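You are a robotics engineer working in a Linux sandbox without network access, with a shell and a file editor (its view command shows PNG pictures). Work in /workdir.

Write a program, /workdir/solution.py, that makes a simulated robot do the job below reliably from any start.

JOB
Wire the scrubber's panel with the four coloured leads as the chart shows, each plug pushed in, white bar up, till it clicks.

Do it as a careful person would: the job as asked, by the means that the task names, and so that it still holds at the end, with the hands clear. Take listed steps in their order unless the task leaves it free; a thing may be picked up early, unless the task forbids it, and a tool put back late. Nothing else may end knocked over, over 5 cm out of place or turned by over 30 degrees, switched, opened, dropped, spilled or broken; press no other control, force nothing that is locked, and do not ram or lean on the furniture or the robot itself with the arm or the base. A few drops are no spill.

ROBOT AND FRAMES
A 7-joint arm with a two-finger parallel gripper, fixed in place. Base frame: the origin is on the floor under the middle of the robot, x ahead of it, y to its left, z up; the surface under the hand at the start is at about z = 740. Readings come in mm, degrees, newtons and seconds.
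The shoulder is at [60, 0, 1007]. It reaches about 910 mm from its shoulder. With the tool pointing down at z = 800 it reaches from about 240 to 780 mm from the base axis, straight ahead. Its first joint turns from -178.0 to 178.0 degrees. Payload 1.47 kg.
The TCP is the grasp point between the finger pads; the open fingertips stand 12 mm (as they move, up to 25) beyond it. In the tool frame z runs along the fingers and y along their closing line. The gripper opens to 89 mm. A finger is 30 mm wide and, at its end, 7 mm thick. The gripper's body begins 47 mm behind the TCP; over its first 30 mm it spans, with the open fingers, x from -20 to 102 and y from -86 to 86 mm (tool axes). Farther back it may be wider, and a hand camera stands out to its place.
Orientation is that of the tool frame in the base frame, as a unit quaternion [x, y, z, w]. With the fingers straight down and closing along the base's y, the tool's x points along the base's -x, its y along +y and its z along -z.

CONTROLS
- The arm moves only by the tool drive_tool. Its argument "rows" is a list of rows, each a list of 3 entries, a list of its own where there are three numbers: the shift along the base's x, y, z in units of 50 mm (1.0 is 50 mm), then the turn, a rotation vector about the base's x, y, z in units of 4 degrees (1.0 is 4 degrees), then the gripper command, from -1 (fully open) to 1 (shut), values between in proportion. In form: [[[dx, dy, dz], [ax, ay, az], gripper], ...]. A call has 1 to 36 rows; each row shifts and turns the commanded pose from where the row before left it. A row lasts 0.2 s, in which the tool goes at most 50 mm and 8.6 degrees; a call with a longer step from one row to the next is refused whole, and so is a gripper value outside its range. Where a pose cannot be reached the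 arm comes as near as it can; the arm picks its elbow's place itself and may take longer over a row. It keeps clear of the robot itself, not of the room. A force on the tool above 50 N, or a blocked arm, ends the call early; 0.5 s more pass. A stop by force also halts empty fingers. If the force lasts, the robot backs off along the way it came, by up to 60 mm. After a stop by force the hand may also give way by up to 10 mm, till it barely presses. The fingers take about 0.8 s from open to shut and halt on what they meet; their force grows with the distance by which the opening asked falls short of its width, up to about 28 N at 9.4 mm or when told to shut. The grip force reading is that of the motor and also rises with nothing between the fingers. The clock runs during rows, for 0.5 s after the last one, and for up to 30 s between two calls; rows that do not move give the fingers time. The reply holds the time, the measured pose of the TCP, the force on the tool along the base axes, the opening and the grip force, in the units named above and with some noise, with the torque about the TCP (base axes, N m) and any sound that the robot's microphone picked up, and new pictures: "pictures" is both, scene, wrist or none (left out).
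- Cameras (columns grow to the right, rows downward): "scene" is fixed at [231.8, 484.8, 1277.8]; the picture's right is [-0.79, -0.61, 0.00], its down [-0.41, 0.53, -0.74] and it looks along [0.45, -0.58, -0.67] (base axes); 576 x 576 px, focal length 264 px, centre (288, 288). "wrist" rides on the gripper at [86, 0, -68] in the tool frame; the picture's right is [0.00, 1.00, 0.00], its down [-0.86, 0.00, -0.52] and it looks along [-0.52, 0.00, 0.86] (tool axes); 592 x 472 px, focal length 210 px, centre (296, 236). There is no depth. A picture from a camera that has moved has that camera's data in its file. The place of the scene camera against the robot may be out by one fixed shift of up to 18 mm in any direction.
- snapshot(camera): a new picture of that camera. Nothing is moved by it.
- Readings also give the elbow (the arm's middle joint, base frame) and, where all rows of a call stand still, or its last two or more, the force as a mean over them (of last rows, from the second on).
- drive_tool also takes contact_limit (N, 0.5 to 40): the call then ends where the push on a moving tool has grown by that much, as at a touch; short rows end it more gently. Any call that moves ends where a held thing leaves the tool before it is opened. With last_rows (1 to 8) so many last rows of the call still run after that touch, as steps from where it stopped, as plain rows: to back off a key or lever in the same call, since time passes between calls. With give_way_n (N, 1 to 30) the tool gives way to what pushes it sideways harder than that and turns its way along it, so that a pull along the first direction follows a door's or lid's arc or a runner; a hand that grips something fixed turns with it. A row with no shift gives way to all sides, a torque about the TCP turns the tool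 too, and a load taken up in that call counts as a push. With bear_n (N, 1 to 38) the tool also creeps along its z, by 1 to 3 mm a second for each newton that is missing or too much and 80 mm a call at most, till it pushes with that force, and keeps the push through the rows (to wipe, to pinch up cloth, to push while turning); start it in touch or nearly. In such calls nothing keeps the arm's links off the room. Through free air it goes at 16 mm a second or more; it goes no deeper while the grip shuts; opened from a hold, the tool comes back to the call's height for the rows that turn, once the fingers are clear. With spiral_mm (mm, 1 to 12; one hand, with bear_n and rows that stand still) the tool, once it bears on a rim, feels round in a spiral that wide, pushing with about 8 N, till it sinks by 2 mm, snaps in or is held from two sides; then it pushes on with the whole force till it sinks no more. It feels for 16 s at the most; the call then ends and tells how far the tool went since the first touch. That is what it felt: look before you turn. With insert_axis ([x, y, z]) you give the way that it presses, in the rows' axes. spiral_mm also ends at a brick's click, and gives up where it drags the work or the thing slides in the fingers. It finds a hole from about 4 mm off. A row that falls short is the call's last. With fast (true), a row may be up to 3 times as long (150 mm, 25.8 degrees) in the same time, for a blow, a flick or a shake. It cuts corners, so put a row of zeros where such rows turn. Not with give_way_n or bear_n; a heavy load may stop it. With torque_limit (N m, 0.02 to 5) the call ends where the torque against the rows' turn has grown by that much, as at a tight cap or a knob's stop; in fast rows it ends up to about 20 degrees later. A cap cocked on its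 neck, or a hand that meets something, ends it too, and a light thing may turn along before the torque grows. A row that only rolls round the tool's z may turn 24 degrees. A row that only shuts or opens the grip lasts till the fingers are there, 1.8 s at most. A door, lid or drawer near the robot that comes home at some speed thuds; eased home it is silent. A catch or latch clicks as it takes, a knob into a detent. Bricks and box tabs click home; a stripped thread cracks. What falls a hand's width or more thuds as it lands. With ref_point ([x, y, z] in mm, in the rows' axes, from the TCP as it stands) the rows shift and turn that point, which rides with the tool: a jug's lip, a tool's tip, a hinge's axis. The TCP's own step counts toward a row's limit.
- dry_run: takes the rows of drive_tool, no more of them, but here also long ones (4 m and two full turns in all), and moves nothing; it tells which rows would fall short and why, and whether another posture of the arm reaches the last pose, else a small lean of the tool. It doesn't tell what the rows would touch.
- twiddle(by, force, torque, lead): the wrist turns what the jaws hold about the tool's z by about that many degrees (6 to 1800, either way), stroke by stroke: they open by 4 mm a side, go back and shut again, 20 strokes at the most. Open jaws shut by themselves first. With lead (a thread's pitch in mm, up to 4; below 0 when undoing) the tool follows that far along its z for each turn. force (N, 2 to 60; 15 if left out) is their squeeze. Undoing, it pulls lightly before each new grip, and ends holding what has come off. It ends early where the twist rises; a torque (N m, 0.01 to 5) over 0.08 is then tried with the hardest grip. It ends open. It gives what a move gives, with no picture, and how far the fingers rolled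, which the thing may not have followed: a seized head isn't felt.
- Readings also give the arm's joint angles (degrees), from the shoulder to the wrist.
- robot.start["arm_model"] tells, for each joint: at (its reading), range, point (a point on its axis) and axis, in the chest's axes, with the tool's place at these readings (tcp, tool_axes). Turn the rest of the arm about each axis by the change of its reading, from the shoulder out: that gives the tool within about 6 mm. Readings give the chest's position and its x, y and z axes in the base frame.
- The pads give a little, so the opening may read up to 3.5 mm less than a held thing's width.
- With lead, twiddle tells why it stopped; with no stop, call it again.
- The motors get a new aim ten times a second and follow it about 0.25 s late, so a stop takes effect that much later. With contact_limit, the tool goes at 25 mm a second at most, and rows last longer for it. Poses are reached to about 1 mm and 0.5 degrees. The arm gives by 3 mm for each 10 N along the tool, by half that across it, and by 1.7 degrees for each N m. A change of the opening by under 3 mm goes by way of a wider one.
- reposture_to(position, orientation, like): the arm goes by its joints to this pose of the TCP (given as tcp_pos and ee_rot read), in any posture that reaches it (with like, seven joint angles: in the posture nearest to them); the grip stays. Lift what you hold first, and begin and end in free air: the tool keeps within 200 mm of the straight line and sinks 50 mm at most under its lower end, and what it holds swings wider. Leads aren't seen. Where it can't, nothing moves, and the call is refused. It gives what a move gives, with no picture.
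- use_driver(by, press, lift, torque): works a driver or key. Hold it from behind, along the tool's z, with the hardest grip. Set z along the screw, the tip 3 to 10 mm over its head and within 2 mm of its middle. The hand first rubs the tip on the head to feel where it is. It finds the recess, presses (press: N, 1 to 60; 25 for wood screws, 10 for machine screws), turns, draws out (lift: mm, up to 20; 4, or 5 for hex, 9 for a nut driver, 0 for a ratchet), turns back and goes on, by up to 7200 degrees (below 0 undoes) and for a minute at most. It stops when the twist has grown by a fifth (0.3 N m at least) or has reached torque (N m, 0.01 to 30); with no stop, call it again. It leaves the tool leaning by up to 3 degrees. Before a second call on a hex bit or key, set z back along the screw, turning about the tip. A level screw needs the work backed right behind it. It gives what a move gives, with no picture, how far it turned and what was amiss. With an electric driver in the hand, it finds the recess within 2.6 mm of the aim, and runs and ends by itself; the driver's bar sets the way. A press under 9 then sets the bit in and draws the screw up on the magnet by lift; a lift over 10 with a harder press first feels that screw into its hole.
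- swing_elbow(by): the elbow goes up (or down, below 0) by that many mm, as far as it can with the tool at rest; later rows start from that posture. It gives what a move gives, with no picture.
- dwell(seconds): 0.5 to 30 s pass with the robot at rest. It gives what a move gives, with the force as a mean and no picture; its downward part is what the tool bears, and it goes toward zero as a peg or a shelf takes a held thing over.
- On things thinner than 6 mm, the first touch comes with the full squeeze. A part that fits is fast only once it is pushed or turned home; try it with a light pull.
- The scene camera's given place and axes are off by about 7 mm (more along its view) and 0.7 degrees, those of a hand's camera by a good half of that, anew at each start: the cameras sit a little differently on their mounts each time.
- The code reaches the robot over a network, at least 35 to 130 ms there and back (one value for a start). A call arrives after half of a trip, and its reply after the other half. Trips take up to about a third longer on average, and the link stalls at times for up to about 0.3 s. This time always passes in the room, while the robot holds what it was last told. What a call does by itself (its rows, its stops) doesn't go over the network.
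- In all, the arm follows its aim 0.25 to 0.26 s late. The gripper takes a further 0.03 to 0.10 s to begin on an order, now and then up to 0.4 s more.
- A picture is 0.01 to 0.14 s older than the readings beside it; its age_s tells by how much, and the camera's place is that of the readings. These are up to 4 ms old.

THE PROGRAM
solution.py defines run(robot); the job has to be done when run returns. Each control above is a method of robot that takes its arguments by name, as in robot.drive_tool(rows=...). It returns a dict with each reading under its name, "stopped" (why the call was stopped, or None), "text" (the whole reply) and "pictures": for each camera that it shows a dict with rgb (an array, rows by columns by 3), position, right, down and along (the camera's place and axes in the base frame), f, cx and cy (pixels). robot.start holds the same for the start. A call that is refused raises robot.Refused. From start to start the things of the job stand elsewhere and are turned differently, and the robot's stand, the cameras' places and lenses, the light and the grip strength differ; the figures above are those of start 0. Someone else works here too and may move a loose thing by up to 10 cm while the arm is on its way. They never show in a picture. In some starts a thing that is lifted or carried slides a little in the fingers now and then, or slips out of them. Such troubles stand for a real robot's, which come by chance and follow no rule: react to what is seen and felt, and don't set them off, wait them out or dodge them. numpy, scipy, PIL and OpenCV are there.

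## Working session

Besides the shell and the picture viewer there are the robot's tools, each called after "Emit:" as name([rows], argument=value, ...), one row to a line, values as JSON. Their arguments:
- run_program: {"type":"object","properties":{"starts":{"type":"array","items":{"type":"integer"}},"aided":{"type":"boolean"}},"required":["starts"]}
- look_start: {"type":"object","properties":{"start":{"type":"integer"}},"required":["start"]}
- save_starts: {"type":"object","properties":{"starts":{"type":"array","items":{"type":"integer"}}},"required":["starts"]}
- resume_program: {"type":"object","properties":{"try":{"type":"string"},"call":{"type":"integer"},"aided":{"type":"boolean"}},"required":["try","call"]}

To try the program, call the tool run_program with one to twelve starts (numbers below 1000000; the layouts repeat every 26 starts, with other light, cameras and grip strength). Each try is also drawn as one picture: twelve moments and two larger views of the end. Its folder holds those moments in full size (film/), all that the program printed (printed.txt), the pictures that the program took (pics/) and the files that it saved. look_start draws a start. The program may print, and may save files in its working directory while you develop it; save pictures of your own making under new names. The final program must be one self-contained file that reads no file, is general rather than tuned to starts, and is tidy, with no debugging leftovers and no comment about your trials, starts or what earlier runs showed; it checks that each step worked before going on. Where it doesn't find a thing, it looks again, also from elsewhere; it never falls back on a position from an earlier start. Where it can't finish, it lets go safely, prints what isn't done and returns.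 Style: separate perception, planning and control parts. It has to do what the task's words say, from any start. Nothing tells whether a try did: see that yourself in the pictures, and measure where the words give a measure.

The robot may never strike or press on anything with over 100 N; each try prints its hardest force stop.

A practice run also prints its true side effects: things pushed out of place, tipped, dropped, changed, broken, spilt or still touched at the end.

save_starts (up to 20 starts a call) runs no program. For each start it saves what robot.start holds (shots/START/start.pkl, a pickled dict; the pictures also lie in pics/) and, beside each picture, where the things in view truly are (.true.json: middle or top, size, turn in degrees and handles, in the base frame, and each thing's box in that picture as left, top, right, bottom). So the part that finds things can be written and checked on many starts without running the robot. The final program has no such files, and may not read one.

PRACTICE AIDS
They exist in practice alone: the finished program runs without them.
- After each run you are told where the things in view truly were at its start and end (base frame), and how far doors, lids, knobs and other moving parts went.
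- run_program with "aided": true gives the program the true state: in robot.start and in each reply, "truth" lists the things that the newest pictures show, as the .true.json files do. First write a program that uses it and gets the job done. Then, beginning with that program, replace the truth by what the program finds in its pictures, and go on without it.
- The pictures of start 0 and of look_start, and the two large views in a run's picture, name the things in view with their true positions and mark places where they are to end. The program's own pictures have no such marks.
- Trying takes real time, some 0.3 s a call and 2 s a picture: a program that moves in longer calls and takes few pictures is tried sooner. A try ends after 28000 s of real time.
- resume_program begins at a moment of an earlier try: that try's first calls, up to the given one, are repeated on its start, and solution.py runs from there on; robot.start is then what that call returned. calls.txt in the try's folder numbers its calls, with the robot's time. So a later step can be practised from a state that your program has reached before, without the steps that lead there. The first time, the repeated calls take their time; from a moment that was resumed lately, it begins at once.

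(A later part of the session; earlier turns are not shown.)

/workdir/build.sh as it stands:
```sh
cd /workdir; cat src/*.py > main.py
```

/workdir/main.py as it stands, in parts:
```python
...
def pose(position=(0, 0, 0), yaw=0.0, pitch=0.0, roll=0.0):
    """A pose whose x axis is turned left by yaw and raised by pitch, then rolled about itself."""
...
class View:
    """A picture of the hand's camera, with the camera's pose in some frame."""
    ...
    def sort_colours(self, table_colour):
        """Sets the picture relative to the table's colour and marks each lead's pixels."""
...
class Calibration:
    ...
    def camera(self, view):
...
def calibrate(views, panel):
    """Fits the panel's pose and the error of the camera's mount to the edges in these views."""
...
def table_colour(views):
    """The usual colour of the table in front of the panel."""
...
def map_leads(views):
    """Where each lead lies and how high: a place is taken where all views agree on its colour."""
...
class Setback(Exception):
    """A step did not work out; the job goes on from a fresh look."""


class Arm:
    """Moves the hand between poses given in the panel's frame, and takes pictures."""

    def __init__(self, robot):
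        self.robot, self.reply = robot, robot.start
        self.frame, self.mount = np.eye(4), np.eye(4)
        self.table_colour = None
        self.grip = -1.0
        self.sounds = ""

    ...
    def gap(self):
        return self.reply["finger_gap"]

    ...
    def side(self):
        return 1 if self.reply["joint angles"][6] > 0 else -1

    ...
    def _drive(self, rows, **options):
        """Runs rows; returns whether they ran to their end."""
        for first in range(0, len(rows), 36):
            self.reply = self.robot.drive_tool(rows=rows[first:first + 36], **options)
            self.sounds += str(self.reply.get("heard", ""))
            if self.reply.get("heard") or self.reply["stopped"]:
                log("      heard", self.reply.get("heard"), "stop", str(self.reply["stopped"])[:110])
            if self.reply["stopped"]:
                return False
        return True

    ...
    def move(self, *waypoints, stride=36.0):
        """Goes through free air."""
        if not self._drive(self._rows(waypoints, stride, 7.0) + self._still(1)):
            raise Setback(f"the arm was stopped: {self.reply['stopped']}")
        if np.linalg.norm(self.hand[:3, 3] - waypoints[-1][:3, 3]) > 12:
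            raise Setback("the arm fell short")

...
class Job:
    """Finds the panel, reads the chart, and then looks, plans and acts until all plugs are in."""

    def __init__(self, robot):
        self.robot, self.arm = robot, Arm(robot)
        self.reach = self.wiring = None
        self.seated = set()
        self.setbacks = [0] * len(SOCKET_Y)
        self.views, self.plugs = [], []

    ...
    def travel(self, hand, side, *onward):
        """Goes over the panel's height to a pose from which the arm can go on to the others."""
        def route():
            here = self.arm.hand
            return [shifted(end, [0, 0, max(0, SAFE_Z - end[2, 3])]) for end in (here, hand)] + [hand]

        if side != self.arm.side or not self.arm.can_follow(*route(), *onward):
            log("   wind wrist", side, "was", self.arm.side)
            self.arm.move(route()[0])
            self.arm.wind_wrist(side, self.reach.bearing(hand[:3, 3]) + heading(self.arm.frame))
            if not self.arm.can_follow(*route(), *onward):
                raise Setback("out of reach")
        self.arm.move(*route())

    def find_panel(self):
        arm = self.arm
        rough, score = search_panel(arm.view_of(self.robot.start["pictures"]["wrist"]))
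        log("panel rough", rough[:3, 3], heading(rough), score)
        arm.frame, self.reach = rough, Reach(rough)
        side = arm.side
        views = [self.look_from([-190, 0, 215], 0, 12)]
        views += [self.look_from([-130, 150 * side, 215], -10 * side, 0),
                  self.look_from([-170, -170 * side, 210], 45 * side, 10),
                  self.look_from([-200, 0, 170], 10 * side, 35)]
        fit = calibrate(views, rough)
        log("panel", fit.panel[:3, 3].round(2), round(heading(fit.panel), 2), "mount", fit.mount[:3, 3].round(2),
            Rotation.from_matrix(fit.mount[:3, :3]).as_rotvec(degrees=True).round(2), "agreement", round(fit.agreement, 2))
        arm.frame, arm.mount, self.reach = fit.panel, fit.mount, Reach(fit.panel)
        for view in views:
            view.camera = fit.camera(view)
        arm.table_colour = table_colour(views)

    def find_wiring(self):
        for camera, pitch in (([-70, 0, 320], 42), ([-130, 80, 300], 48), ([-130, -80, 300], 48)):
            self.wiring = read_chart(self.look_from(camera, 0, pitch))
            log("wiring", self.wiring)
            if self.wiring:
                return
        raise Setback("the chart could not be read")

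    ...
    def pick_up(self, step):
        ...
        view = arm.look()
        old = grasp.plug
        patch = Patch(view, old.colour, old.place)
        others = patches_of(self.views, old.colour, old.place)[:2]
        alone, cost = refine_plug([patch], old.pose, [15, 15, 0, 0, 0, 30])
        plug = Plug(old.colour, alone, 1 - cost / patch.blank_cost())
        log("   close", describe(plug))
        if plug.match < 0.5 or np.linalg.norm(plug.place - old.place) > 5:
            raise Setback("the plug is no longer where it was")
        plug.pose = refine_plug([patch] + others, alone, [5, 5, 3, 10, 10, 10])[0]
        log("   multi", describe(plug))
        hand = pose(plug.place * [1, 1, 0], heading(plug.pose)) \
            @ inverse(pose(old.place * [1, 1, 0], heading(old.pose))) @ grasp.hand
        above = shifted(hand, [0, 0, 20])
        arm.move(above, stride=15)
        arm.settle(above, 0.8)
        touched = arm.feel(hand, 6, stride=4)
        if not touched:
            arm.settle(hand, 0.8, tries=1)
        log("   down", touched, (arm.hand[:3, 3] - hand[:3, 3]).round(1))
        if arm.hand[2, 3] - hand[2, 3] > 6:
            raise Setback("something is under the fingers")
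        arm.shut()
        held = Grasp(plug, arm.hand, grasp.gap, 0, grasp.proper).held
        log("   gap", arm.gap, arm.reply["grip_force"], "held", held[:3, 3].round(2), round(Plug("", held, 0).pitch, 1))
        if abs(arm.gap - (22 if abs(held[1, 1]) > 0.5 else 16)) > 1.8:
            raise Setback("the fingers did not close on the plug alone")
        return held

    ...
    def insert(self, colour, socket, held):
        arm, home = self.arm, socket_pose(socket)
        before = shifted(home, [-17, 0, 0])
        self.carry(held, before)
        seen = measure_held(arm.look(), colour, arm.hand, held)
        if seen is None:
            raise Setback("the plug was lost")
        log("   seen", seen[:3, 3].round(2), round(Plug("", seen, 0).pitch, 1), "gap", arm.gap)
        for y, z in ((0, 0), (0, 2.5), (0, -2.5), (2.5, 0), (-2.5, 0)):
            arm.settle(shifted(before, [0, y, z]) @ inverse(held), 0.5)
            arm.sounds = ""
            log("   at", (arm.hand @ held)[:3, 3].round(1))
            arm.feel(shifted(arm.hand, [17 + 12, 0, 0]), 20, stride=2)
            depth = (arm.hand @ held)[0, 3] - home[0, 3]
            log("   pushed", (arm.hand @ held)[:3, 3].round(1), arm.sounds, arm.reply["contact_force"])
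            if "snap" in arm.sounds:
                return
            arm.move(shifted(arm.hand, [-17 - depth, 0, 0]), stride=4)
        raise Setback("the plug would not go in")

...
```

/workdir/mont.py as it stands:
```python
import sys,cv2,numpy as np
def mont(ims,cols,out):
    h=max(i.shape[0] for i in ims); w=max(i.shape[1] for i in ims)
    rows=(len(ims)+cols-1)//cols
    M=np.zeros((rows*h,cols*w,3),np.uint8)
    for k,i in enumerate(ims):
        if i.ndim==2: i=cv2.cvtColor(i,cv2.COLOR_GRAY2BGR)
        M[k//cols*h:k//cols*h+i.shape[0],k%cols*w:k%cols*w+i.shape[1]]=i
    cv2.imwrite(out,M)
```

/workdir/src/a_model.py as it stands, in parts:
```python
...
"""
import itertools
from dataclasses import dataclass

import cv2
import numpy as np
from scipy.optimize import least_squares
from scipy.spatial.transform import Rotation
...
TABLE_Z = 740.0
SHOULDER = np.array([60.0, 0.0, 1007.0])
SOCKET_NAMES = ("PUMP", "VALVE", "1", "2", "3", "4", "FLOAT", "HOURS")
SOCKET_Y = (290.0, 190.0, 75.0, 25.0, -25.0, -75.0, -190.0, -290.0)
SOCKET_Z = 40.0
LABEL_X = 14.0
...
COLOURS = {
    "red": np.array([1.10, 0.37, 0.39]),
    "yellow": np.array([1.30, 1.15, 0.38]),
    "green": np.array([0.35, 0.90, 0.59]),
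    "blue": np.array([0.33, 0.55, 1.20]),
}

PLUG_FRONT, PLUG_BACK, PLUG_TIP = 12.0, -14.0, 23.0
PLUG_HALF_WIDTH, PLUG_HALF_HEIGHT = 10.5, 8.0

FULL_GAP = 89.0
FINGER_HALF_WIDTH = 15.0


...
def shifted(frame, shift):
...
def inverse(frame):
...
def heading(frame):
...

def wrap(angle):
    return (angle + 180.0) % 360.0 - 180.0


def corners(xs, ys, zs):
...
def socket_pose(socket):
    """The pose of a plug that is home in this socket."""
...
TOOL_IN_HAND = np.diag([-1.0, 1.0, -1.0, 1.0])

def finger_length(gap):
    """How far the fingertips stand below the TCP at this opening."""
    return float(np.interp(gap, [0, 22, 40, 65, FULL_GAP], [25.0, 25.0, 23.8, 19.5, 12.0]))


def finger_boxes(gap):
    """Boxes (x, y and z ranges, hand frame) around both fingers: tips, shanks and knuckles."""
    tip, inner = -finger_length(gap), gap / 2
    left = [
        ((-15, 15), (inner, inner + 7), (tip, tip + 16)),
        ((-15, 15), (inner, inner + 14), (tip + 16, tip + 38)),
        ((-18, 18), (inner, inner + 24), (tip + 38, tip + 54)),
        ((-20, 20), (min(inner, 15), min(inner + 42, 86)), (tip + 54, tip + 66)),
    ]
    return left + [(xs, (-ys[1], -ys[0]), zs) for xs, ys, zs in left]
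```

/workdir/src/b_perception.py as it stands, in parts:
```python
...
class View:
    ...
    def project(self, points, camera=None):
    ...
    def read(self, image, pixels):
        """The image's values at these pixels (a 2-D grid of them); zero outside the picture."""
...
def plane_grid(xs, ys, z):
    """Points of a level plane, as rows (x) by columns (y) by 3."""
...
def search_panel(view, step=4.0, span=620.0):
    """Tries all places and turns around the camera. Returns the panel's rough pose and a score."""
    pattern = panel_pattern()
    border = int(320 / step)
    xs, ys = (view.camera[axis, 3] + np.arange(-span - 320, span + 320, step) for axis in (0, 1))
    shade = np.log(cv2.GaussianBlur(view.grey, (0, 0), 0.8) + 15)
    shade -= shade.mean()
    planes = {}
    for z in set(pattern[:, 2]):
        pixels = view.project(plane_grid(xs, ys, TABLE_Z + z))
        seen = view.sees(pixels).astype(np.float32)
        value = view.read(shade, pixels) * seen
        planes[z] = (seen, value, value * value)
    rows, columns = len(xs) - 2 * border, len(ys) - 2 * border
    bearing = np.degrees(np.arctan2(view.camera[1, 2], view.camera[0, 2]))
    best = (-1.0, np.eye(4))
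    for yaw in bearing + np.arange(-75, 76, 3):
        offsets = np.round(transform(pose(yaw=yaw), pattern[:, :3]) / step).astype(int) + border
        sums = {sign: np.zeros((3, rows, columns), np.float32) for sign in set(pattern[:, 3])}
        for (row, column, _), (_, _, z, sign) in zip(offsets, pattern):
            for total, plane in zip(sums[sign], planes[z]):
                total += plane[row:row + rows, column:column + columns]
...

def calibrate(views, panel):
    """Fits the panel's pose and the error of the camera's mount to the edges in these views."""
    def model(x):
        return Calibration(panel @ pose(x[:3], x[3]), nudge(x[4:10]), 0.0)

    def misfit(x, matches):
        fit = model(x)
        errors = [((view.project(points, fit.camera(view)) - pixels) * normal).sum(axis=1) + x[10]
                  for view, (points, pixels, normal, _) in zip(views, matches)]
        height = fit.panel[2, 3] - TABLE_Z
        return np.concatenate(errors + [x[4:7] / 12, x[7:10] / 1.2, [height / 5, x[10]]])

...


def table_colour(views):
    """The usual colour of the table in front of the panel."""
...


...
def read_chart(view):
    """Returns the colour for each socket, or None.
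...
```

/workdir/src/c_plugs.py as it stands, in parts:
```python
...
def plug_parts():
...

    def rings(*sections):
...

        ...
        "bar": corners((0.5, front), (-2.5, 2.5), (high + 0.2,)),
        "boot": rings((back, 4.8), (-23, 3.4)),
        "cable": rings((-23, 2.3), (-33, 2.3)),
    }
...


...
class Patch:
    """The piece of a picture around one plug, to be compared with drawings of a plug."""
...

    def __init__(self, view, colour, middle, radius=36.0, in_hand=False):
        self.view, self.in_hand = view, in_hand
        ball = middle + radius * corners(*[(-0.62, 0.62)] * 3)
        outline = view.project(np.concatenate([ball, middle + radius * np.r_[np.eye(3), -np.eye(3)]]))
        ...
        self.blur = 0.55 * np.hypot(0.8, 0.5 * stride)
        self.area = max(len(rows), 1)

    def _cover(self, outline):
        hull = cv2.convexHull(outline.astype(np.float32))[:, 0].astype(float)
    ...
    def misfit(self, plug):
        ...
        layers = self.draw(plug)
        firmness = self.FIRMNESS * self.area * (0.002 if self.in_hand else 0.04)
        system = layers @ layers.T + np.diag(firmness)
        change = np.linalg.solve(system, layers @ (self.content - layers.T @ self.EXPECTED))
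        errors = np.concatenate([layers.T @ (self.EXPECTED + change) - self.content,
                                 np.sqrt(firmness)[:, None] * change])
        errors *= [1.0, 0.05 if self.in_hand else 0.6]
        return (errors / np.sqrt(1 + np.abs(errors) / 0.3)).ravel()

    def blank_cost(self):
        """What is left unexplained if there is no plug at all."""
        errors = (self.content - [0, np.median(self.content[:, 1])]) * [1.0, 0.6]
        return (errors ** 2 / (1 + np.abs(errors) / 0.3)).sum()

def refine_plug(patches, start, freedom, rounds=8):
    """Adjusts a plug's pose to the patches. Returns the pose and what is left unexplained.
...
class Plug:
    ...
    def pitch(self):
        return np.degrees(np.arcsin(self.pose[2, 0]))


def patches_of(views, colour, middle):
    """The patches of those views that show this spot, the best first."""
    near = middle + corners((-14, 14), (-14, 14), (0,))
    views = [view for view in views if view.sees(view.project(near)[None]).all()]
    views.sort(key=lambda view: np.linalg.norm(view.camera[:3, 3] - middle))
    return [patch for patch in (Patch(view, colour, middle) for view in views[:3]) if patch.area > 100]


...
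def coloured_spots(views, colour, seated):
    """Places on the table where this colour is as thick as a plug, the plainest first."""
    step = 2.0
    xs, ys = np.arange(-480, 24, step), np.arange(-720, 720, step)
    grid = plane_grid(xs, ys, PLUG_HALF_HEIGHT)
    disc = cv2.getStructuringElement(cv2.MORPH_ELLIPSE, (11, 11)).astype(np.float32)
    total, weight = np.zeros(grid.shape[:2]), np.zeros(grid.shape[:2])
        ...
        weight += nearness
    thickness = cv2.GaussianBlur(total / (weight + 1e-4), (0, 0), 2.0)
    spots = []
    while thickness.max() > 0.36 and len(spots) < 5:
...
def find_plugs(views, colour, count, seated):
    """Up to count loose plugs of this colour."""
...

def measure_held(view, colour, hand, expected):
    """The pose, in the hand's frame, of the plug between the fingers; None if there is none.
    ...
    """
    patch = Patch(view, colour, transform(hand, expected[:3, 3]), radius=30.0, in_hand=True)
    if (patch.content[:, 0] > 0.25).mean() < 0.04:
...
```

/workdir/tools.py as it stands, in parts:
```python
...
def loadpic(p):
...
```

View /workdir/v/a.png

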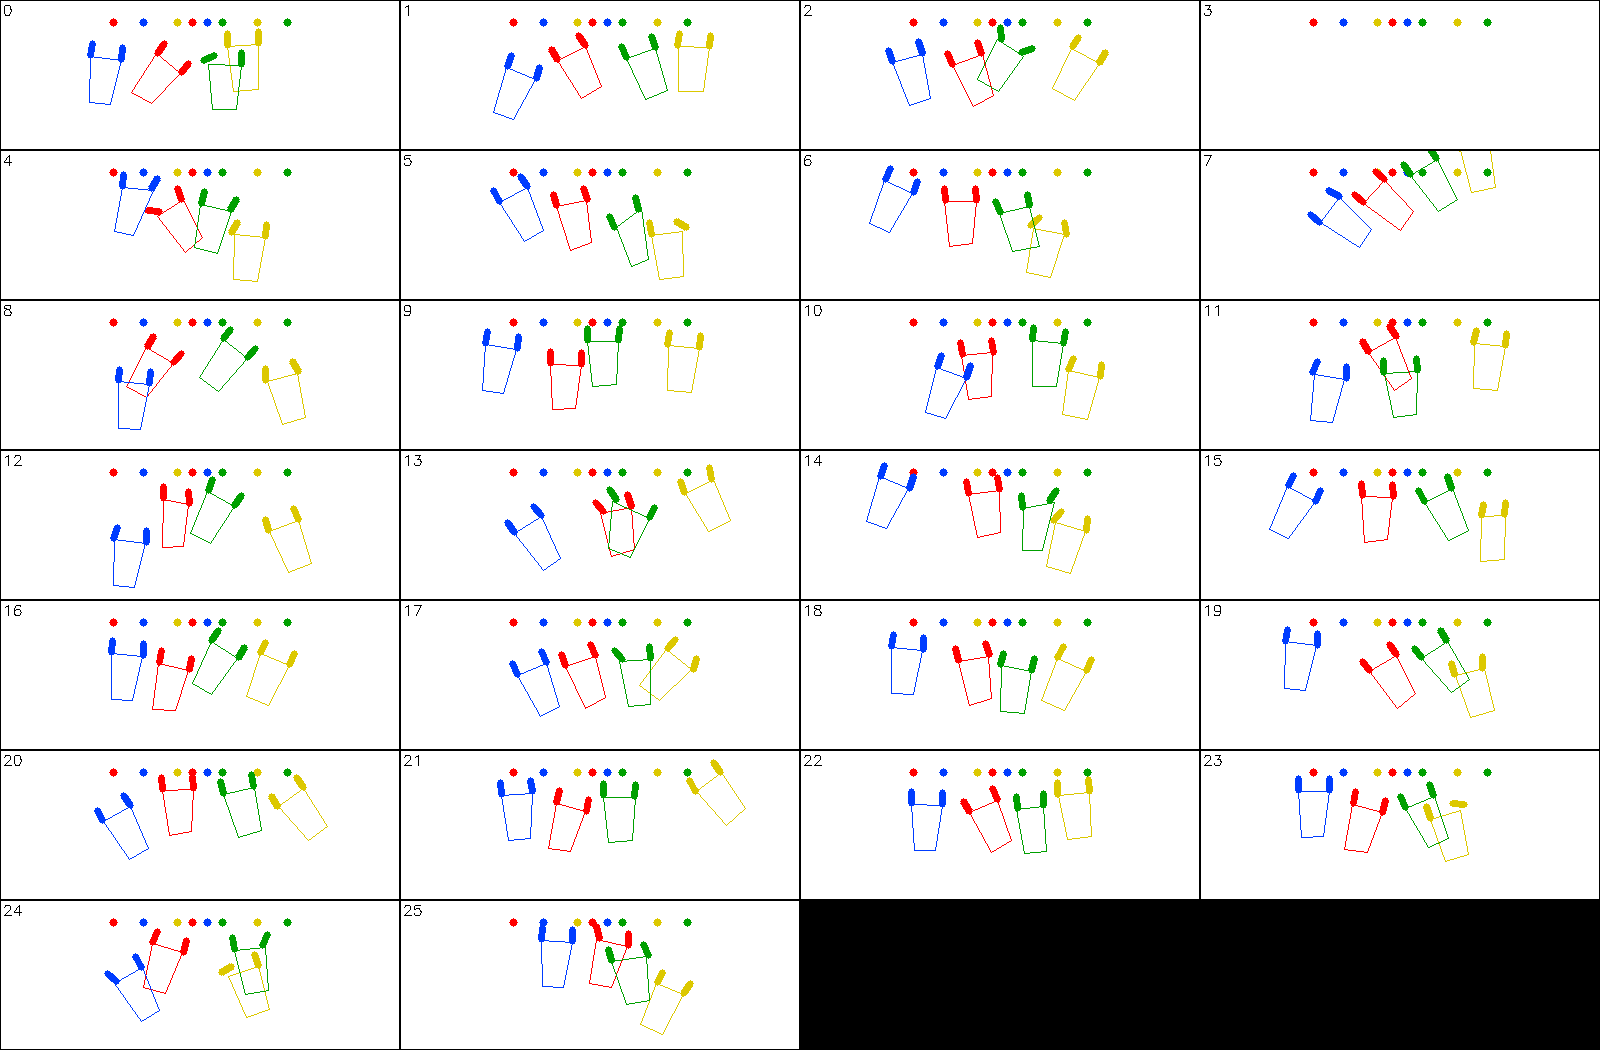

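```bash
cd /workdir && cat runs/008_start0/pics/126_wrist.json; cat > t3.py <<'E'
from main import *
import pickle,time,glob
from mont import mont
from tools import loadpic
R='runs/008_start0/pics/%03d_wrist.png'
V=[View(loadpic(R%i),88.7) for i in (4,7,11,14)]
c=calibrate(V,pose([573.7,-46,740]))
for v in V: v.camera=c.camera(v)
tc=table_colour(V)
def prep(i,gap=88.7):
    v=View(loadpic(R%i),gap); v.camera=c.camera(v); v.sort_colours(tc); return v
def show(maps):
    H=np.maximum.reduce([m.heights for m in maps.values()])
    im=cv2.applyColorMap(np.clip(H*5,0,255).astype(np.uint8),cv2.COLORMAP_JET); im[H==0]=255
    im=im[::-1,::-1][50:230,150:570]
    return cv2.resize(im,None,fx=2,fy=2,interpolation=cv2.INTER_NEAREST)
if __name__=='__main__':
    ims=[]
    for ids in ((22,26,29,33,36,40),(160,164,167,170,173),(191,195,198,201,204),(233,236,239,242,245),(268,271,274,277),(298,301,304)):
        S=[prep(i) for i in ids]; print([v.camera[:3,3].round() for v in S])
        t=time.time(); ims.append(show(map_leads(S))); print(time.time()-t)
    mont(ims,2,'v/a.png')
E
python3 t3.py
```

```text
{"position": [453.9, 114.6, 980.3], "right": [-0.0002, 1.0, -0.0001], "down": [0.8589, 0.0003, 0.5122], "along": [0.5122, 0.0, -0.8589], "f": 210.1, "cx": 296.0, "cy": 236.0, "age_s": 0.038}[array([-217.,  374.,  238.]), array([-123.,  223.,  239.]), array([-221.,   71.,  238.]), array([-123.,  -80.,  240.]), array([-219., -234.,  240.]), array([-124., -382.,  241.])]
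2.854443311691284
[array([-221.,  325.,  238.]), array([-119.,  156.,  238.]), array([-221.,   -2.,  240.]), array([-123., -170.,  236.]), array([-219., -334.,  240.])]
1.6180720329284668
[array([-224., -337.,  238.]), array([-119., -170.,  240.]), array([-220.,   -5.,  239.]), array([-122.,  161.,  239.]), array([-219.,  325.,  239.])]
1.7298226356506348
[array([-220.,  324.,  242.]), array([-121.,  162.,  239.]), array([-220.,   -4.,  237.]), array([-120., -170.,  238.]), array([-224., -335.,  239.])]
1.7775015830993652
[array([-221., -121.,  239.]), array([-121.,   27.,  240.]), array([-220.,  178.,  237.]), array([-122.,  326.,  239.])]
1.5725774765014648
[array([-220.,   87.,  239.]), array([-122.,  206.,  240.]), array([-220.,  325.,  237.])]
1.2039575576782227
```

View /workdir/v/a.png

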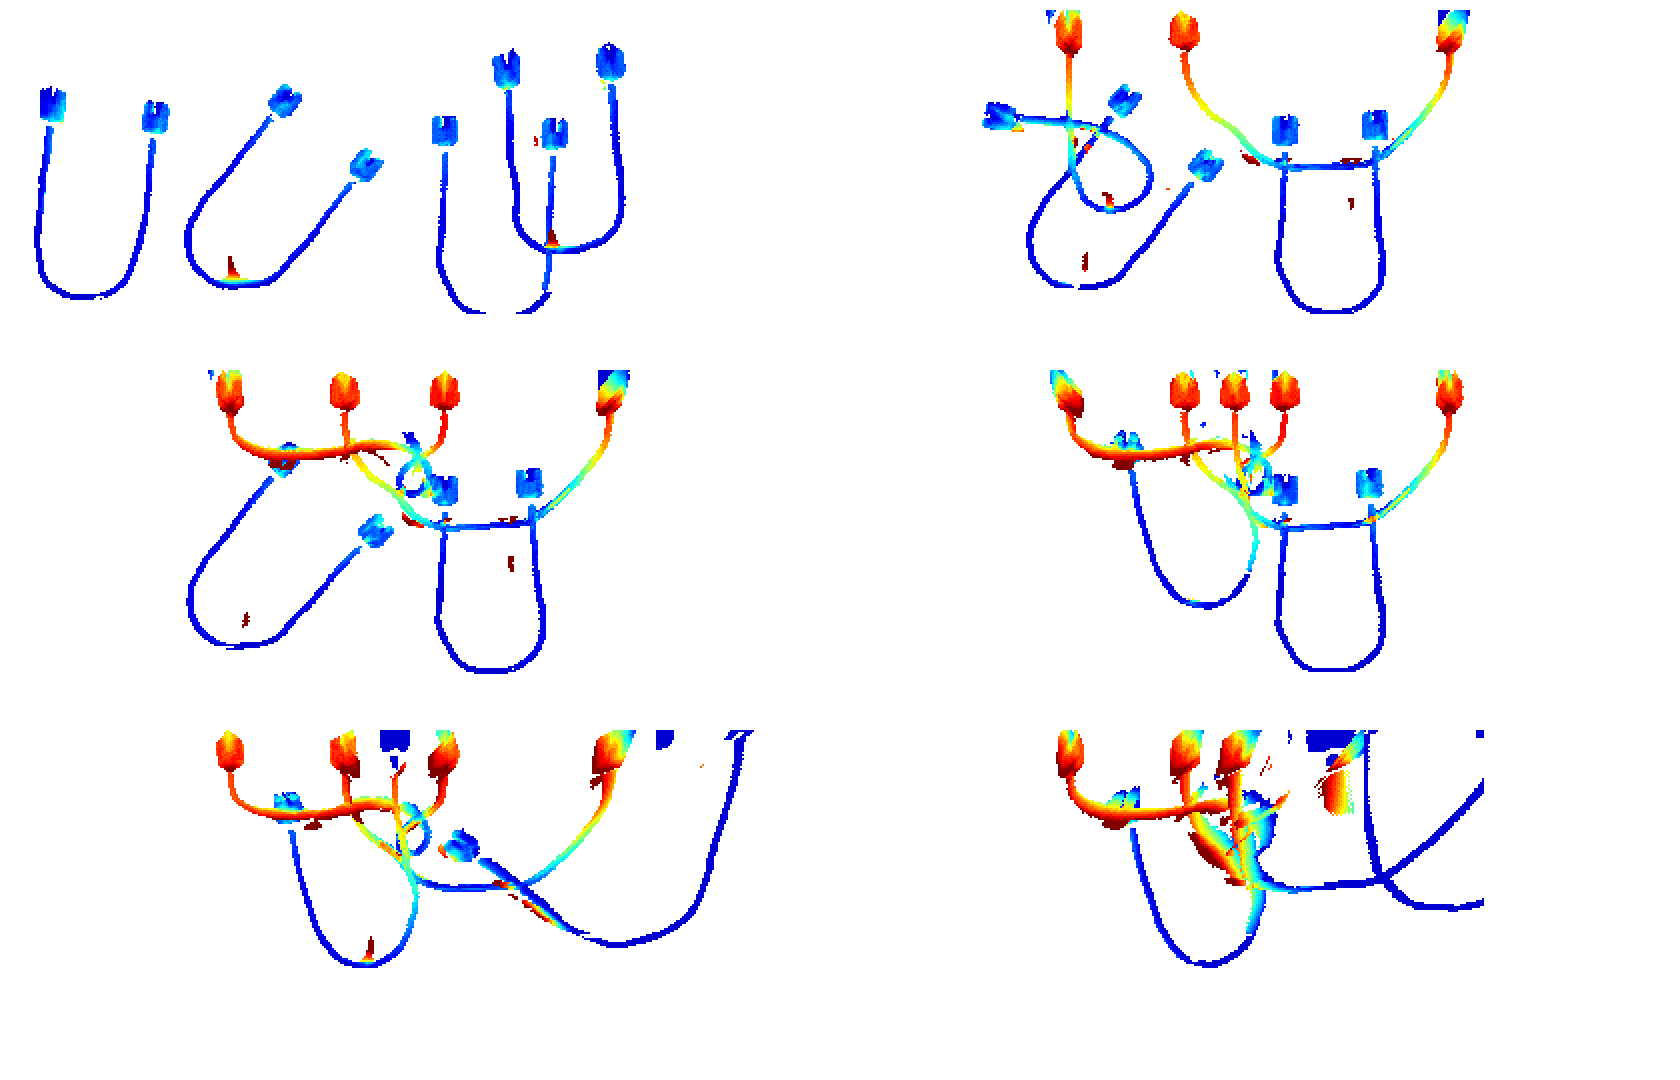

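```bash
cd /workdir && cp -r src src_v1 && python3 - <<'E'
import re
def sub(path, old, new, count=1):
    s=open(path).read(); assert old in s, (path, old); open(path,'w').write(s.replace(old,new,count))
A='src/a_model.py'; B='src/b_perception.py'; C='src/c_plugs.py'
sub(A,"import itertools\nfrom dataclasses import dataclass\n","import functools\nimport itertools\nfrom dataclasses import dataclass\n")
sub(A,"from scipy.optimize","from scipy import ndimage\nfrom scipy.optimize")
sub(A,"PLUG_FRONT, PLUG_BACK, PLUG_TIP = 12.0, -14.0, 23.0\nPLUG_HALF_WIDTH, PLUG_HALF_HEIGHT = 10.5, 8.0\n",
 "# A plug's body has a nose in front, and behind it a boot from which the cable comes.\nPLUG_TIP, PLUG_FRONT, PLUG_BACK, PLUG_TAIL = 23.0, 12.0, -14.0, -23.0\nPLUG_HALF_WIDTH, PLUG_HALF_HEIGHT = 10.5, 8.0\nCABLE_LENGTH = 390.0\n")
sub(A,"FINGER_HALF_WIDTH = 15.0\n","FINGER_HALF_WIDTH, FINGER_THICKNESS, FINGER_LENGTH = 15.0, 7.0, 25.0\n")
sub(A,"def wrap(angle):",'''def direction(yaw):
    yaw = np.radians(yaw)
    return np.stack([np.cos(yaw), np.sin(yaw), np.zeros_like(yaw)], axis=-1)


def distance(one, other):
    return float(np.linalg.norm(one[:3, 3] - other[:3, 3]))


def wrap(angle):''')
sub(A,'''def finger_length(gap):
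    """How far the fingertips stand below the TCP at this opening."""
    return float(np.interp(gap, [0, 22, 40, 65, FULL_GAP], [25.0, 25.0, 23.8, 19.5, 12.0]))


''','')
sub(A,"    tip, inner = -finger_length(gap), gap / 2\n","    tip = -np.interp(gap, [22, 40, 65, FULL_GAP], [FINGER_LENGTH, 23.8, 19.5, 12.0])\n    inner = gap / 2\n")
sub(A,"(inner, inner + 7)","(inner, inner + FINGER_THICKNESS)")

sub(B,"(view.camera[axis, 3] + np.arange","(view.reported[axis, 3] + np.arange")
sub(B,"pixels = view.project(plane_grid(xs, ys, TABLE_Z + z))","pixels = view.project(plane_grid(xs, ys, TABLE_Z + z), view.reported)")
sub(B,"np.arctan2(view.camera[1, 2], view.camera[0, 2])","np.arctan2(view.reported[1, 2], view.reported[0, 2])")
sub(B,"def calibrate(views, panel):","def fit_edges(views, panel):")
sub(B,"def table_colour(views):",'''def calibrate(views, panel):
    """The best fit from several starts around the panel's rough pose."""
    fits = []
    for x, yaw in ((0, 0), (-8, 0), (8, 0), (0, 2), (0, -2), (-16, 0), (16, 0)):
        fits.append(fit_edges(views, panel @ pose([x, 0, 0], yaw)))
        if fits[-1].agreement > 0.9:
            break
    return max(fits, key=lambda fit: fit.agreement)


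def table_colour(views):''')

s=open(C).read()
s=s.replace("(back, 4.8), (-23, 3.4)","(back, 4.8), (PLUG_TAIL, 3.4)").replace("rings((-23, 2.3), (-33, 2.3))","rings((PLUG_TAIL, 2.3), (PLUG_TAIL - 10, 2.3))")
s=s.replace('''    def __init__(self, view, colour, middle, radius=36.0, in_hand=False):
        self.view, self.in_hand = view, in_hand
''','''    def __init__(self, view, colour, middle, on_table=True, in_hand=False):
        """Only on the table is the background plain; elsewhere little but the colour counts."""
        self.view, self.weights = view, np.array([1.0, 0.6 if on_table else 0.05])
        radius = 36.0 if on_table else 30.0
''')
s=s.replace('''        self.area = max(len(rows), 1)
''','''        self.area = max(len(rows), 1)
        self.firmness = self.FIRMNESS * self.area * (0.04 if on_table else 0.002)
''')
s=s.replace('''        firmness = self.FIRMNESS * self.area * (0.002 if self.in_hand else 0.04)
        system = layers @ layers.T + np.diag(firmness)
''','''        system = layers @ layers.T + np.diag(self.firmness)
''')
s=s.replace('''np.sqrt(firmness)[:, None] * change])
        errors *= [1.0, 0.05 if self.in_hand else 0.6]
''','''np.sqrt(self.firmness)[:, None] * change]) * self.weights
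''')
s=s.replace("np.median(self.content[:, 1])]) * [1.0, 0.6]","np.median(self.content[:, 1])]) * self.weights")
s=s.replace('''def patches_of(views, colour, middle):''','''def patches_of(views, colour, middle, on_table=True):''')
s=s.replace('''    return [patch for patch in (Patch(view, colour, middle) for view in views[:3]) if patch.area > 100]
''','''    patches = [Patch(view, colour, middle, on_table) for view in views[:3]]
    return [patch for patch in patches if patch.area > 100]
''')
s=s.replace('''    xs, ys = np.arange(-480, 24, step), np.arange(-720, 720, step)
    grid = plane_grid(xs, ys, PLUG_HALF_HEIGHT)
''','''    grid = plane_grid(HeightMap.XS, HeightMap.YS, PLUG_HALF_HEIGHT)
''').replace('''    step = 2.0
    grid''','''    grid''')
s=s.replace('''    thickness = cv2.GaussianBlur(total / (weight + 1e-4), (0, 0), 2.0)
''','''    thickness = cv2.GaussianBlur(total / (weight + 1e-4), (0, 0), 2.0) * HeightMap.open_table()
''')
i=s.index("def measure_held"); 
s=s[:i]+'''def find_seated(views, wiring):
    """For each socket that is well in sight: the plug of its colour that sticks in it, or None."""
    found = {}
    for socket, colour in enumerate(wiring):
        home = socket_pose(socket)
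        near = [view for view in views if distance(view.camera, home) < 330]
        patches = patches_of(near, colour, home[:3, 3] - [4, 0, 0], on_table=False)[:2]
        if not patches:
            continue
        found[socket] = None
        if (patches[0].content[:, 0] > 0.25).mean() > 0.05:
            fits = [refine_plug(patches, shifted(home, [x, 0, 0]), [10, 0.5, 0.2, 0, 2, 0]) for x in (0, -8)]
            fit, cost = min(fits, key=lambda fit: fit[1])
            plug = Plug(colour, fit, 1 - cost / sum(patch.blank_cost() for patch in patches))
            offset = plug.place - home[:3, 3]
            log("      socket", socket, offset.round(1), round(plug.pitch, 1), "match", round(plug.match, 2), len(patches))
            if plug.match > 0.6 and -13 < offset[0] < 4 and np.abs(offset[1:]).max() < 4:
                found[socket] = plug
    return found


def measure_held(view, colour, hand, expected):
    """The pose, in the hand's frame, of the plug between the fingers; None if there is none.

    One picture tells the plug's bearing well, but its distance and pitch only roughly (in the
    fingers' shade it looks a little small). So these two stay as expected unless clearly changed.
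    """
    patch = Patch(view, colour, transform(hand, expected[:3, 3]), on_table=False, in_hand=True)
    if (patch.content[:, 0] > 0.25).mean() < 0.04:
        return None
    starts = [hand @ expected @ pose([x, 0, z]) for x, z in ((0, 0), (4, 3), (-4, -4))]
    fits = [refine_plug([patch], start, [15, 1, 15, 0, 40, 0]) for start in starts]
    seen = inverse(hand) @ min(fits, key=lambda fit: fit[1])[0]
    eye = transform(inverse(hand), view.camera[:3, 3])
    sight = 0.972 * (seen[:3, 3] - eye)
    farther = 1 - (expected[:3, 3] - eye) @ sight / (sight @ sight)
    turn = np.degrees(Rotation.from_matrix(seen[:3, :3] @ expected[:3, :3].T).magnitude())
    log("   in hand: off", (seen[:3, 3] - expected[:3, 3]).round(1), "farther", round(farther * np.linalg.norm(sight), 1), "pitch", round(Plug("", seen, 0).pitch - Plug("", expected, 0).pitch, 1))
    held = (seen if turn > 6 else expected).copy()
    held[:3, 3] = eye + sight * (1 if abs(farther) > 0.022 else 1 - farther)
    return held


# ---- What lies on the table ----------------------------------------------------------

class HeightMap:
    """Heights above the table around the panel's front, in cells of 2 mm."""

    XS, YS = np.arange(-460.0, 200, 2), np.arange(-720.0, 720, 2)

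    def __init__(self, heights=None):
        self.heights = np.zeros((len(self.XS), len(self.YS)), np.float32) if heights is None else heights

    @classmethod
    def open_table(cls):
        """Marks the cells before and beside the panel."""
        return cls.XS[:, None] < np.where(np.abs(cls.YS) < 345, 10, 110)

    def cells(self, points):
        return (np.asarray(points)[..., :2] - [self.XS[0], self.YS[0]]) / 2

    def at(self, points):
        cells = np.round(self.cells(points)).astype(int)
        return self.heights[np.clip(cells[..., 0], 0, len(self.XS) - 1),
                            np.clip(cells[..., 1], 0, len(self.YS) - 1)]

    def outline(self, points):
        mask = np.zeros(self.heights.shape, np.uint8)
        hull = cv2.convexHull(np.round(self.cells(points)[:, ::-1] * 16).astype(np.int32))
        return cv2.fillConvexPoly(mask, hull, 1, shift=4) > 0

    def add(self, points):
        """Adds a convex solid, given by its corners, with all that is under it."""
        inside = self.outline(points)
        self.heights[inside] = np.maximum(self.heights[inside], points[:, 2].max())


def colour_codes(view):
    """For each pixel: 0 if the hand hides it, 1 if it shows no lead, else 2 + the lead's index."""
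    codes = view.free.astype(np.uint8)
    for grow in (3, 1):
        for index, mask in enumerate(view.leads.values()):
            codes[(cv2.dilate(mask.astype(np.uint8), np.ones((grow, grow), np.uint8)) > 0) & view.free] = 2 + index
    return codes


def map_leads(views):
    """Where each lead lies and how high: a place is taken where all views agree on its colour."""
    levels = np.arange(-9.0, 58, 3)
    xs = HeightMap.XS[HeightMap.XS < 110]
    votes = np.zeros((1 + len(COLOURS), len(levels), len(xs), len(HeightMap.YS)), np.uint8)
    for view in views:
        codes = colour_codes(view)
        near = np.flatnonzero(np.abs(HeightMap.YS - view.camera[1, 3]) < 1.3 * view.camera[2, 3])
        for index, level in enumerate(levels):
            pixels = np.clip(view.project(plane_grid(xs, HeightMap.YS[near], level)), -9, 9999)
            seen = cv2.remap(codes, pixels.astype(np.float32), None, cv2.INTER_NEAREST)
            for code, count in enumerate(votes[:, index], start=1):
                count[:, near[0]:near[-1] + 1] += seen == code
    possible = (votes[0] == 0) & HeightMap.open_table()[:len(xs)]
    maps = {}
    for name, count in zip(COLOURS, votes[1:]):
        taken = possible & (count > 1)
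        pieces, _ = ndimage.label(taken, np.ones((3, 3, 3)))
        for label, box in enumerate(ndimage.find_objects(pieces), start=1):
            afloat = levels[box[0].start] > 6
            if afloat and max(side.stop - side.start for side in box[1:]) < 18:
                taken[box] &= pieces[box] != label
        middle = np.tensordot(levels.astype(np.float32), taken, 1) / np.maximum(taken.sum(axis=0), 1)
        glimpsed = (possible & (count == 1))[np.searchsorted(levels, 3)]
        maps[name] = HeightMap()
        maps[name].heights[:len(xs)] = np.where(taken.any(axis=0) & (middle > -4), np.maximum(middle + 2, 4), 4 * glimpsed)
    return maps


def trace_cable(lead, plug, length=140.0, step=6.0):
    """Poses along the cable from this plug's tail on, each with its x axis toward the plug."""
    support = HeightMap(cv2.GaussianBlur((lead.heights > 0).astype(np.float32), (0, 0), 1.2))
    point, yaw = transform(plug.pose, [PLUG_TAIL, 0, 0]), heading(plug.pose)
    turns = np.arange(-30.0, 31, 5)
    course, unseen = [], []
    while len(course) * step < length and len(unseen) < 4:
        scores = sum(support.at(point - ahead * step * direction(yaw + turns)) for ahead in (1, 1.5, 2)) / 3
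        yaw += turns[(scores - 0.003 * np.abs(turns)).argmax()]
        point = point - step * direction(yaw)
        unseen.append(pose([*point[:2], max(lead.at(point), 4) - 2], yaw))
        if support.at(point) > 0.3:
            course, unseen = course + unseen, []
    return course
'''
s=s.replace("Patch(view, colour, transform(hand, expected[:3, 3]), radius=30.0, in_hand=True)","XX")
open(C,'w').write(s)
E
cat > src/d_planning.py <<'E'


# ======================================================================================
# Planning
# ======================================================================================

CARRY_Z = 70.0          # a carried plug passes over those that are already in
SAFE_Z = 150.0          # at this height the hand passes over the whole panel
LEAD_SPAN = 340.0       # how far apart a lead's plugs may be without a pull on its cable
DETOUR = 10.0           # the cost of handling a plug once more before it can be put in


class Reach:
    """What the arm can reach.

    The last joint's stop lies just where the camera faces the robot, so the wrist is always
    wound to one side (+1 or -1) of it, and gets only a little past the stop by swinging the elbow.
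    """

    UPPER_ARM, FOREARM, FOREARM_KINK, WRIST_OFFSET, WRIST_TO_TCP = 297.7, 351.2, 12.75, 76.0, 247.0

    def __init__(self, panel, side):
        self.panel, self.side = panel, side
        self.shoulder = transform(inverse(panel), SHOULDER)

    def slack(self, hand, side):
        """Positive if the arm reaches this pose with room to spare; in about degrees."""
        turns = -side * np.radians(np.arange(8.0, 150, 6))
        outward = np.outer(np.cos(turns), hand[:3, 0]) + np.outer(np.sin(turns), hand[:3, 1])
        arm = hand[:3, 3] + self.WRIST_TO_TCP * hand[:3, 2] - self.WRIST_OFFSET * outward - self.shoulder
        length = np.linalg.norm(arm, axis=1)
        cosine = (self.FOREARM ** 2 + length ** 2 - self.UPPER_ARM ** 2) / (2 * self.FOREARM * length)
        swing = np.degrees(np.arccos(np.clip(cosine, -1, 1))) + self.FOREARM_KINK
        across = (np.cross(outward, hand[:3, 2]) * arm).sum(axis=1)
        needed = np.abs(np.degrees(np.arctan2(across, (outward * arm).sum(axis=1))))
        return np.minimum.reduce([0.82 * swing - needed, (638 - length) / 2, (length - 200) / 2]).max()

    def choose_side(self, hands):
        """The side that serves all these poses best, and its cost (infinite if neither does)."""
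        costs = {}
        for side in (self.side, -self.side):
            slack = min(self.slack(hand, side) for hand in hands)
            costs[side] = np.inf if slack <= 0 else 0.4 * max(0, 6 - slack) + 0.5 * (side != self.side)
        side = min(costs, key=costs.get)
        return side, costs[side]

    def bearing(self, place):
        """The direction from the shoulder to this place."""
        offset = place - self.shoulder
        return np.degrees(np.arctan2(offset[1], offset[0]))

    def viewpoint(self, camera, yaw, pitch):
        """A pose of the hand that brings the camera as nearly as can be to this place and turn."""
        bearing = self.bearing(camera)
        toward = np.sign(wrap(bearing + 30 * self.side - yaw))
        changes = itertools.product(range(0, 121, 6), range(0, 31, 6), range(-80, 241, 40))
        for turn, lean, nearer in sorted(changes, key=lambda c: c[0] + 2 * c[1] + abs(c[2])):
            hand = pose(camera - nearer * direction(bearing), yaw + toward * turn, pitch + lean) @ pose([86, 0, -68])
            if self.slack(hand, self.side) > 3:
                return hand
        return None


# ---- What is in the way --------------------------------------------------------------

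@functools.lru_cache(maxsize=None)
def hand_underside(gap):
    """Points all over the undersides of the hand's parts, and points between the fingertips."""
    body = [((-22, 22), (-gap / 2 - 54, gap / 2 + 54), (42,)), ((-104, -20), (-28, 28), (46,)),
            ((-60, 60), (-60, 60), (85,)), ((-100, 100), (-100, 100), (190,))]
    points = []
    for (x0, x1), (y0, y1), (z, *_) in finger_boxes(gap) + body:
        step = 2.5 if z < -10 else 6.0 if z < 50 else 20.0
        xs, ys = (np.linspace(a, b, int((b - a) / step) + 2) for a, b in ((x0, x1), (y0, y1)))
        points.append(plane_grid(xs, ys, z).reshape(-1, 3))
    between = plane_grid(np.linspace(-15, 15, 13), np.linspace(-gap / 2, gap / 2, 13), -FINGER_LENGTH)
    return np.concatenate(points), between.reshape(-1, 3)


def plug_outline(plug, margin=0.0):
    """Corner points around a plug, from its tip to its tail."""
    wide, high = PLUG_HALF_WIDTH + margin, PLUG_HALF_HEIGHT
    return transform(plug, np.concatenate([
        corners((PLUG_BACK - margin, PLUG_TIP + margin), (-wide, wide), (-high, high)),
        corners((PLUG_TAIL - margin,), (-3 - margin, 3 + margin), (0,))]))


@functools.lru_cache(maxsize=None)
def panel_heights():
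    panel = HeightMap()
    panel.add(corners((1, 200), (-344, 344), (7,)))
    panel.add(corners((LABEL_X - 3, 200), (-333, 333), (92,)))
    panel.add(corners((48, 200), (-333, 333), (140,)))
    panel.add(corners((170, 200), (-720, 720), (400,)))
    for y in SOCKET_Y:
        panel.add(corners((-1, LABEL_X), (y - 17, y + 17), (SOCKET_Z + 15,)))
    return panel.heights


@dataclass
class Table:
    """All that one look along the panel has shown."""
    leads: dict         # colour: HeightMap
    loose: list         # plugs on the table
    seated: dict        # socket: the plug in it


class Surroundings:
    """What is in the hand's way when it handles one plug: solid things, and cables that give."""

    def __init__(self, table, plug):
        self.plug = plug
        self.solid = HeightMap(panel_heights().copy())
        for other in table.loose + list(table.seated.values()):
            if other is not plug:
                self.solid.add(plug_outline(other.pose, 0.5))
        self.own_cable = trace_cable(table.leads[plug.colour], plug)
        own = table.leads[plug.colour].heights.copy()
        own[self.solid.outline(plug_outline(plug.pose, 6))] = 0
        for piece in [plug.pose @ pose([PLUG_TAIL - 6, 0, 0])] + self.own_cable:
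            own[self.solid.outline(transform(piece, corners((-7, 7), (-7, 7), (0,))))] = 0
        others = [lead.heights for colour, lead in table.leads.items() if colour != plug.colour]
        self.cables = HeightMap(np.maximum.reduce(others + [own]))

    def collides(self, hand, gap):
        """Whether the hand meets something solid at this pose or on its way straight down to it."""
        points = transform(hand, hand_underside(gap)[0])
        return bool((self.solid.at(points) > points[:, 2]).any())

    def snag(self, hand, gap):
        """The cost of the cables that the hand would press down or catch between its fingers."""
        if self.collides(hand, gap):
            return np.inf
        pressed, caught = (np.maximum(self.cables.at(points) - points[:, 2] - 1, 0)
                           for points in (transform(hand, part) for part in hand_underside(gap)))
        return 0.3 * (np.minimum(pressed / 4, 1) + pressed / 20).sum() + 0.9 * np.minimum(caught / 4, 1).sum()

    def cover(self):
        """The cost of the cables that would be lifted with the plug."""
        top = plane_grid(np.arange(PLUG_BACK, PLUG_TIP, 2.5), np.arange(-7.5, 8, 2.5), 0).reshape(-1, 3)
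        over = self.cables.at(transform(self.plug.pose, top)) > self.plug.place[2] + 7
        return 1.2 * over.sum()

    def clutter(self, spot):
        """The cost of having a plug lie at this pose."""
        points = transform(spot, plane_grid(np.arange(-30.0, 31, 4), np.arange(-28.0, 29, 4), 0).reshape(-1, 3))
        return 0.3 * (self.solid.at(points) > 0).sum() + 0.012 * self.cables.at(points).sum()


# ---- Grasps --------------------------------------------------------------------------

@dataclass
class Grasp:
    plug: Plug
    hand: np.ndarray
    gap: float          # the opening with which the fingers come down
    cost: float
    part: str           # what the fingers close on: "body", "boot" or "cable"
    proper: bool = False    # whether the plug can be pushed home with this grasp

    @property
    def held(self):
        """The plug's pose in the hand once the fingers have squared its body."""
        held = inverse(self.hand) @ self.plug.pose
        forward = held[:3, 0] * [1, 0, 1] / np.hypot(held[0, 0], held[2, 0])
        side = np.abs(held[1, 1:3]).argmax()
        across = np.array([0.0, np.sign(held[1, 1 + side]), 0.0])
        axes = [across, np.cross(forward, across)] if side == 0 else [np.cross(across, forward), across]
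        held[:3, :3], held[1, 3] = np.stack([forward] + axes, axis=1), 0
        return held

    @property
    def thickness(self):
        """The least and the most that the fingers' opening may read once they are shut."""
        if self.part != "body":
            return 0.5, 11.0
        return (20.0, 24.0) if abs(self.held[1, 1]) > 0.5 else (14.0, 18.0)


def hand_astride(place, yaw, gap, front, tip_height, lean=0.0, roll=0.0):
    """The hand astride a line through this place: its fingers reach front past it, down to tip_height."""
    hand = pose(yaw=yaw, roll=roll) @ pose(pitch=lean)
    wide = gap / 2 + FINGER_THICKNESS
    tips = transform(hand, corners((-FINGER_HALF_WIDTH, FINGER_HALF_WIDTH), (-wide, wide), (-FINGER_LENGTH,)))
    ahead, across = direction(yaw), hand[:3, 1]
    wanted = [place @ ahead + front - (tips @ ahead).max(), place @ across, tip_height - tips[:, 2].min()]
    return shifted(hand, np.linalg.solve([ahead, across, [0, 0, 1]], wanted))


def body_grasps(around, rolls=(0,)):
    """The ways to take a plug by its body that hit nothing solid, the best first."""
    plug = around.plug
    on_side = 45 < abs(plug.roll) < 135
    floor = max(0.0, plug.place[2] - (PLUG_HALF_WIDTH if on_side else PLUG_HALF_HEIGHT) - 1)
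    rooms = ((14, 0), (9, 1), (5, 4))
    fronts = ((9.5, 0), (5, 1.5), (0, 4), (-6, 8), (18, 3), (28, 8))
    postures = ((0, 0), (0, 8), (0, 14), (0, 20), (180, 0))
    found = []
    for (room, room_cost), (front, front_cost), (back, lean), roll, tip in itertools.product(
            rooms, fronts, postures, rolls, (1.5, 6.0)):
        if (lean > 10 or roll) and (tip > 2 or front < 5):
            continue
        gap = (16.0 if on_side else 22.0) + room
        hand = hand_astride(plug.place, heading(plug.pose) + back, gap, front, floor + tip, lean, roll)
        cost = room_cost + front_cost + 0.4 * (tip - 1.5) + 0.1 * lean + 0.3 * abs(roll) + around.snag(hand, gap)
        found.append(Grasp(plug, hand, gap, cost, "body", plug.upright and not back and 0 <= front < 10))
    return sorted((grasp for grasp in found if grasp.cost < np.inf), key=lambda grasp: grasp.cost)


def cable_grasps(around):
    """The ways to take a plug's cable that hit nothing solid, the best first."""
    found = []
    for index, piece in list(enumerate(around.own_cable))[2::2]:
        for gap, back, roll in itertools.product((22.0, 14.0), (0, 180), (0, -10, 10)):
            tip = max(0.3, piece[2, 3] - 8)
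            hand = hand_astride(piece[:3, 3], heading(piece) + back, gap, FINGER_HALF_WIDTH, tip, 0, roll)
            cost = 2 + 0.25 * index + 0.3 * (22 - gap) + 0.5 * abs(roll) + 2 * bool(back) + around.snag(hand, gap)
            found.append(Grasp(around.plug, hand, gap, cost, "cable"))
    return sorted((grasp for grasp in found if grasp.cost < np.inf), key=lambda grasp: grasp.cost)


# ---- Steps ---------------------------------------------------------------------------

@dataclass
class Errand:
    """A loose plug, the socket that it is meant for, and the pose of its lead's other plug."""
    plug: Plug
    socket: int
    partner: np.ndarray


@dataclass
class Step:
    """Take hold and follow a path; then push the plug into a socket, or just let go."""
    kind: str
    grasp: Grasp
    path: list
    side: int
    cost: float
    socket: int = None


def cheapest(steps):
    return min((step for step in steps if step and step.cost < np.inf), key=lambda step: step.cost, default=None)


def carrying_path(start, goal):
    """Poses for a plug: up, along the panel at a distance from it, and down to the goal."""
    lifted, over = (shifted(end, [0, 0, CARRY_Z - end[2, 3]]) for end in (start, goal))
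    return [lifted] + [shifted(end, [min(0, -60 - end[0, 3]), 0, 0]) for end in (lifted, over)] + [over, goal]


def before_socket(socket):
    return shifted(socket_pose(socket), [-21, 0, 0.6])


class Planner:
    """Chooses the next step from what lies on the table."""

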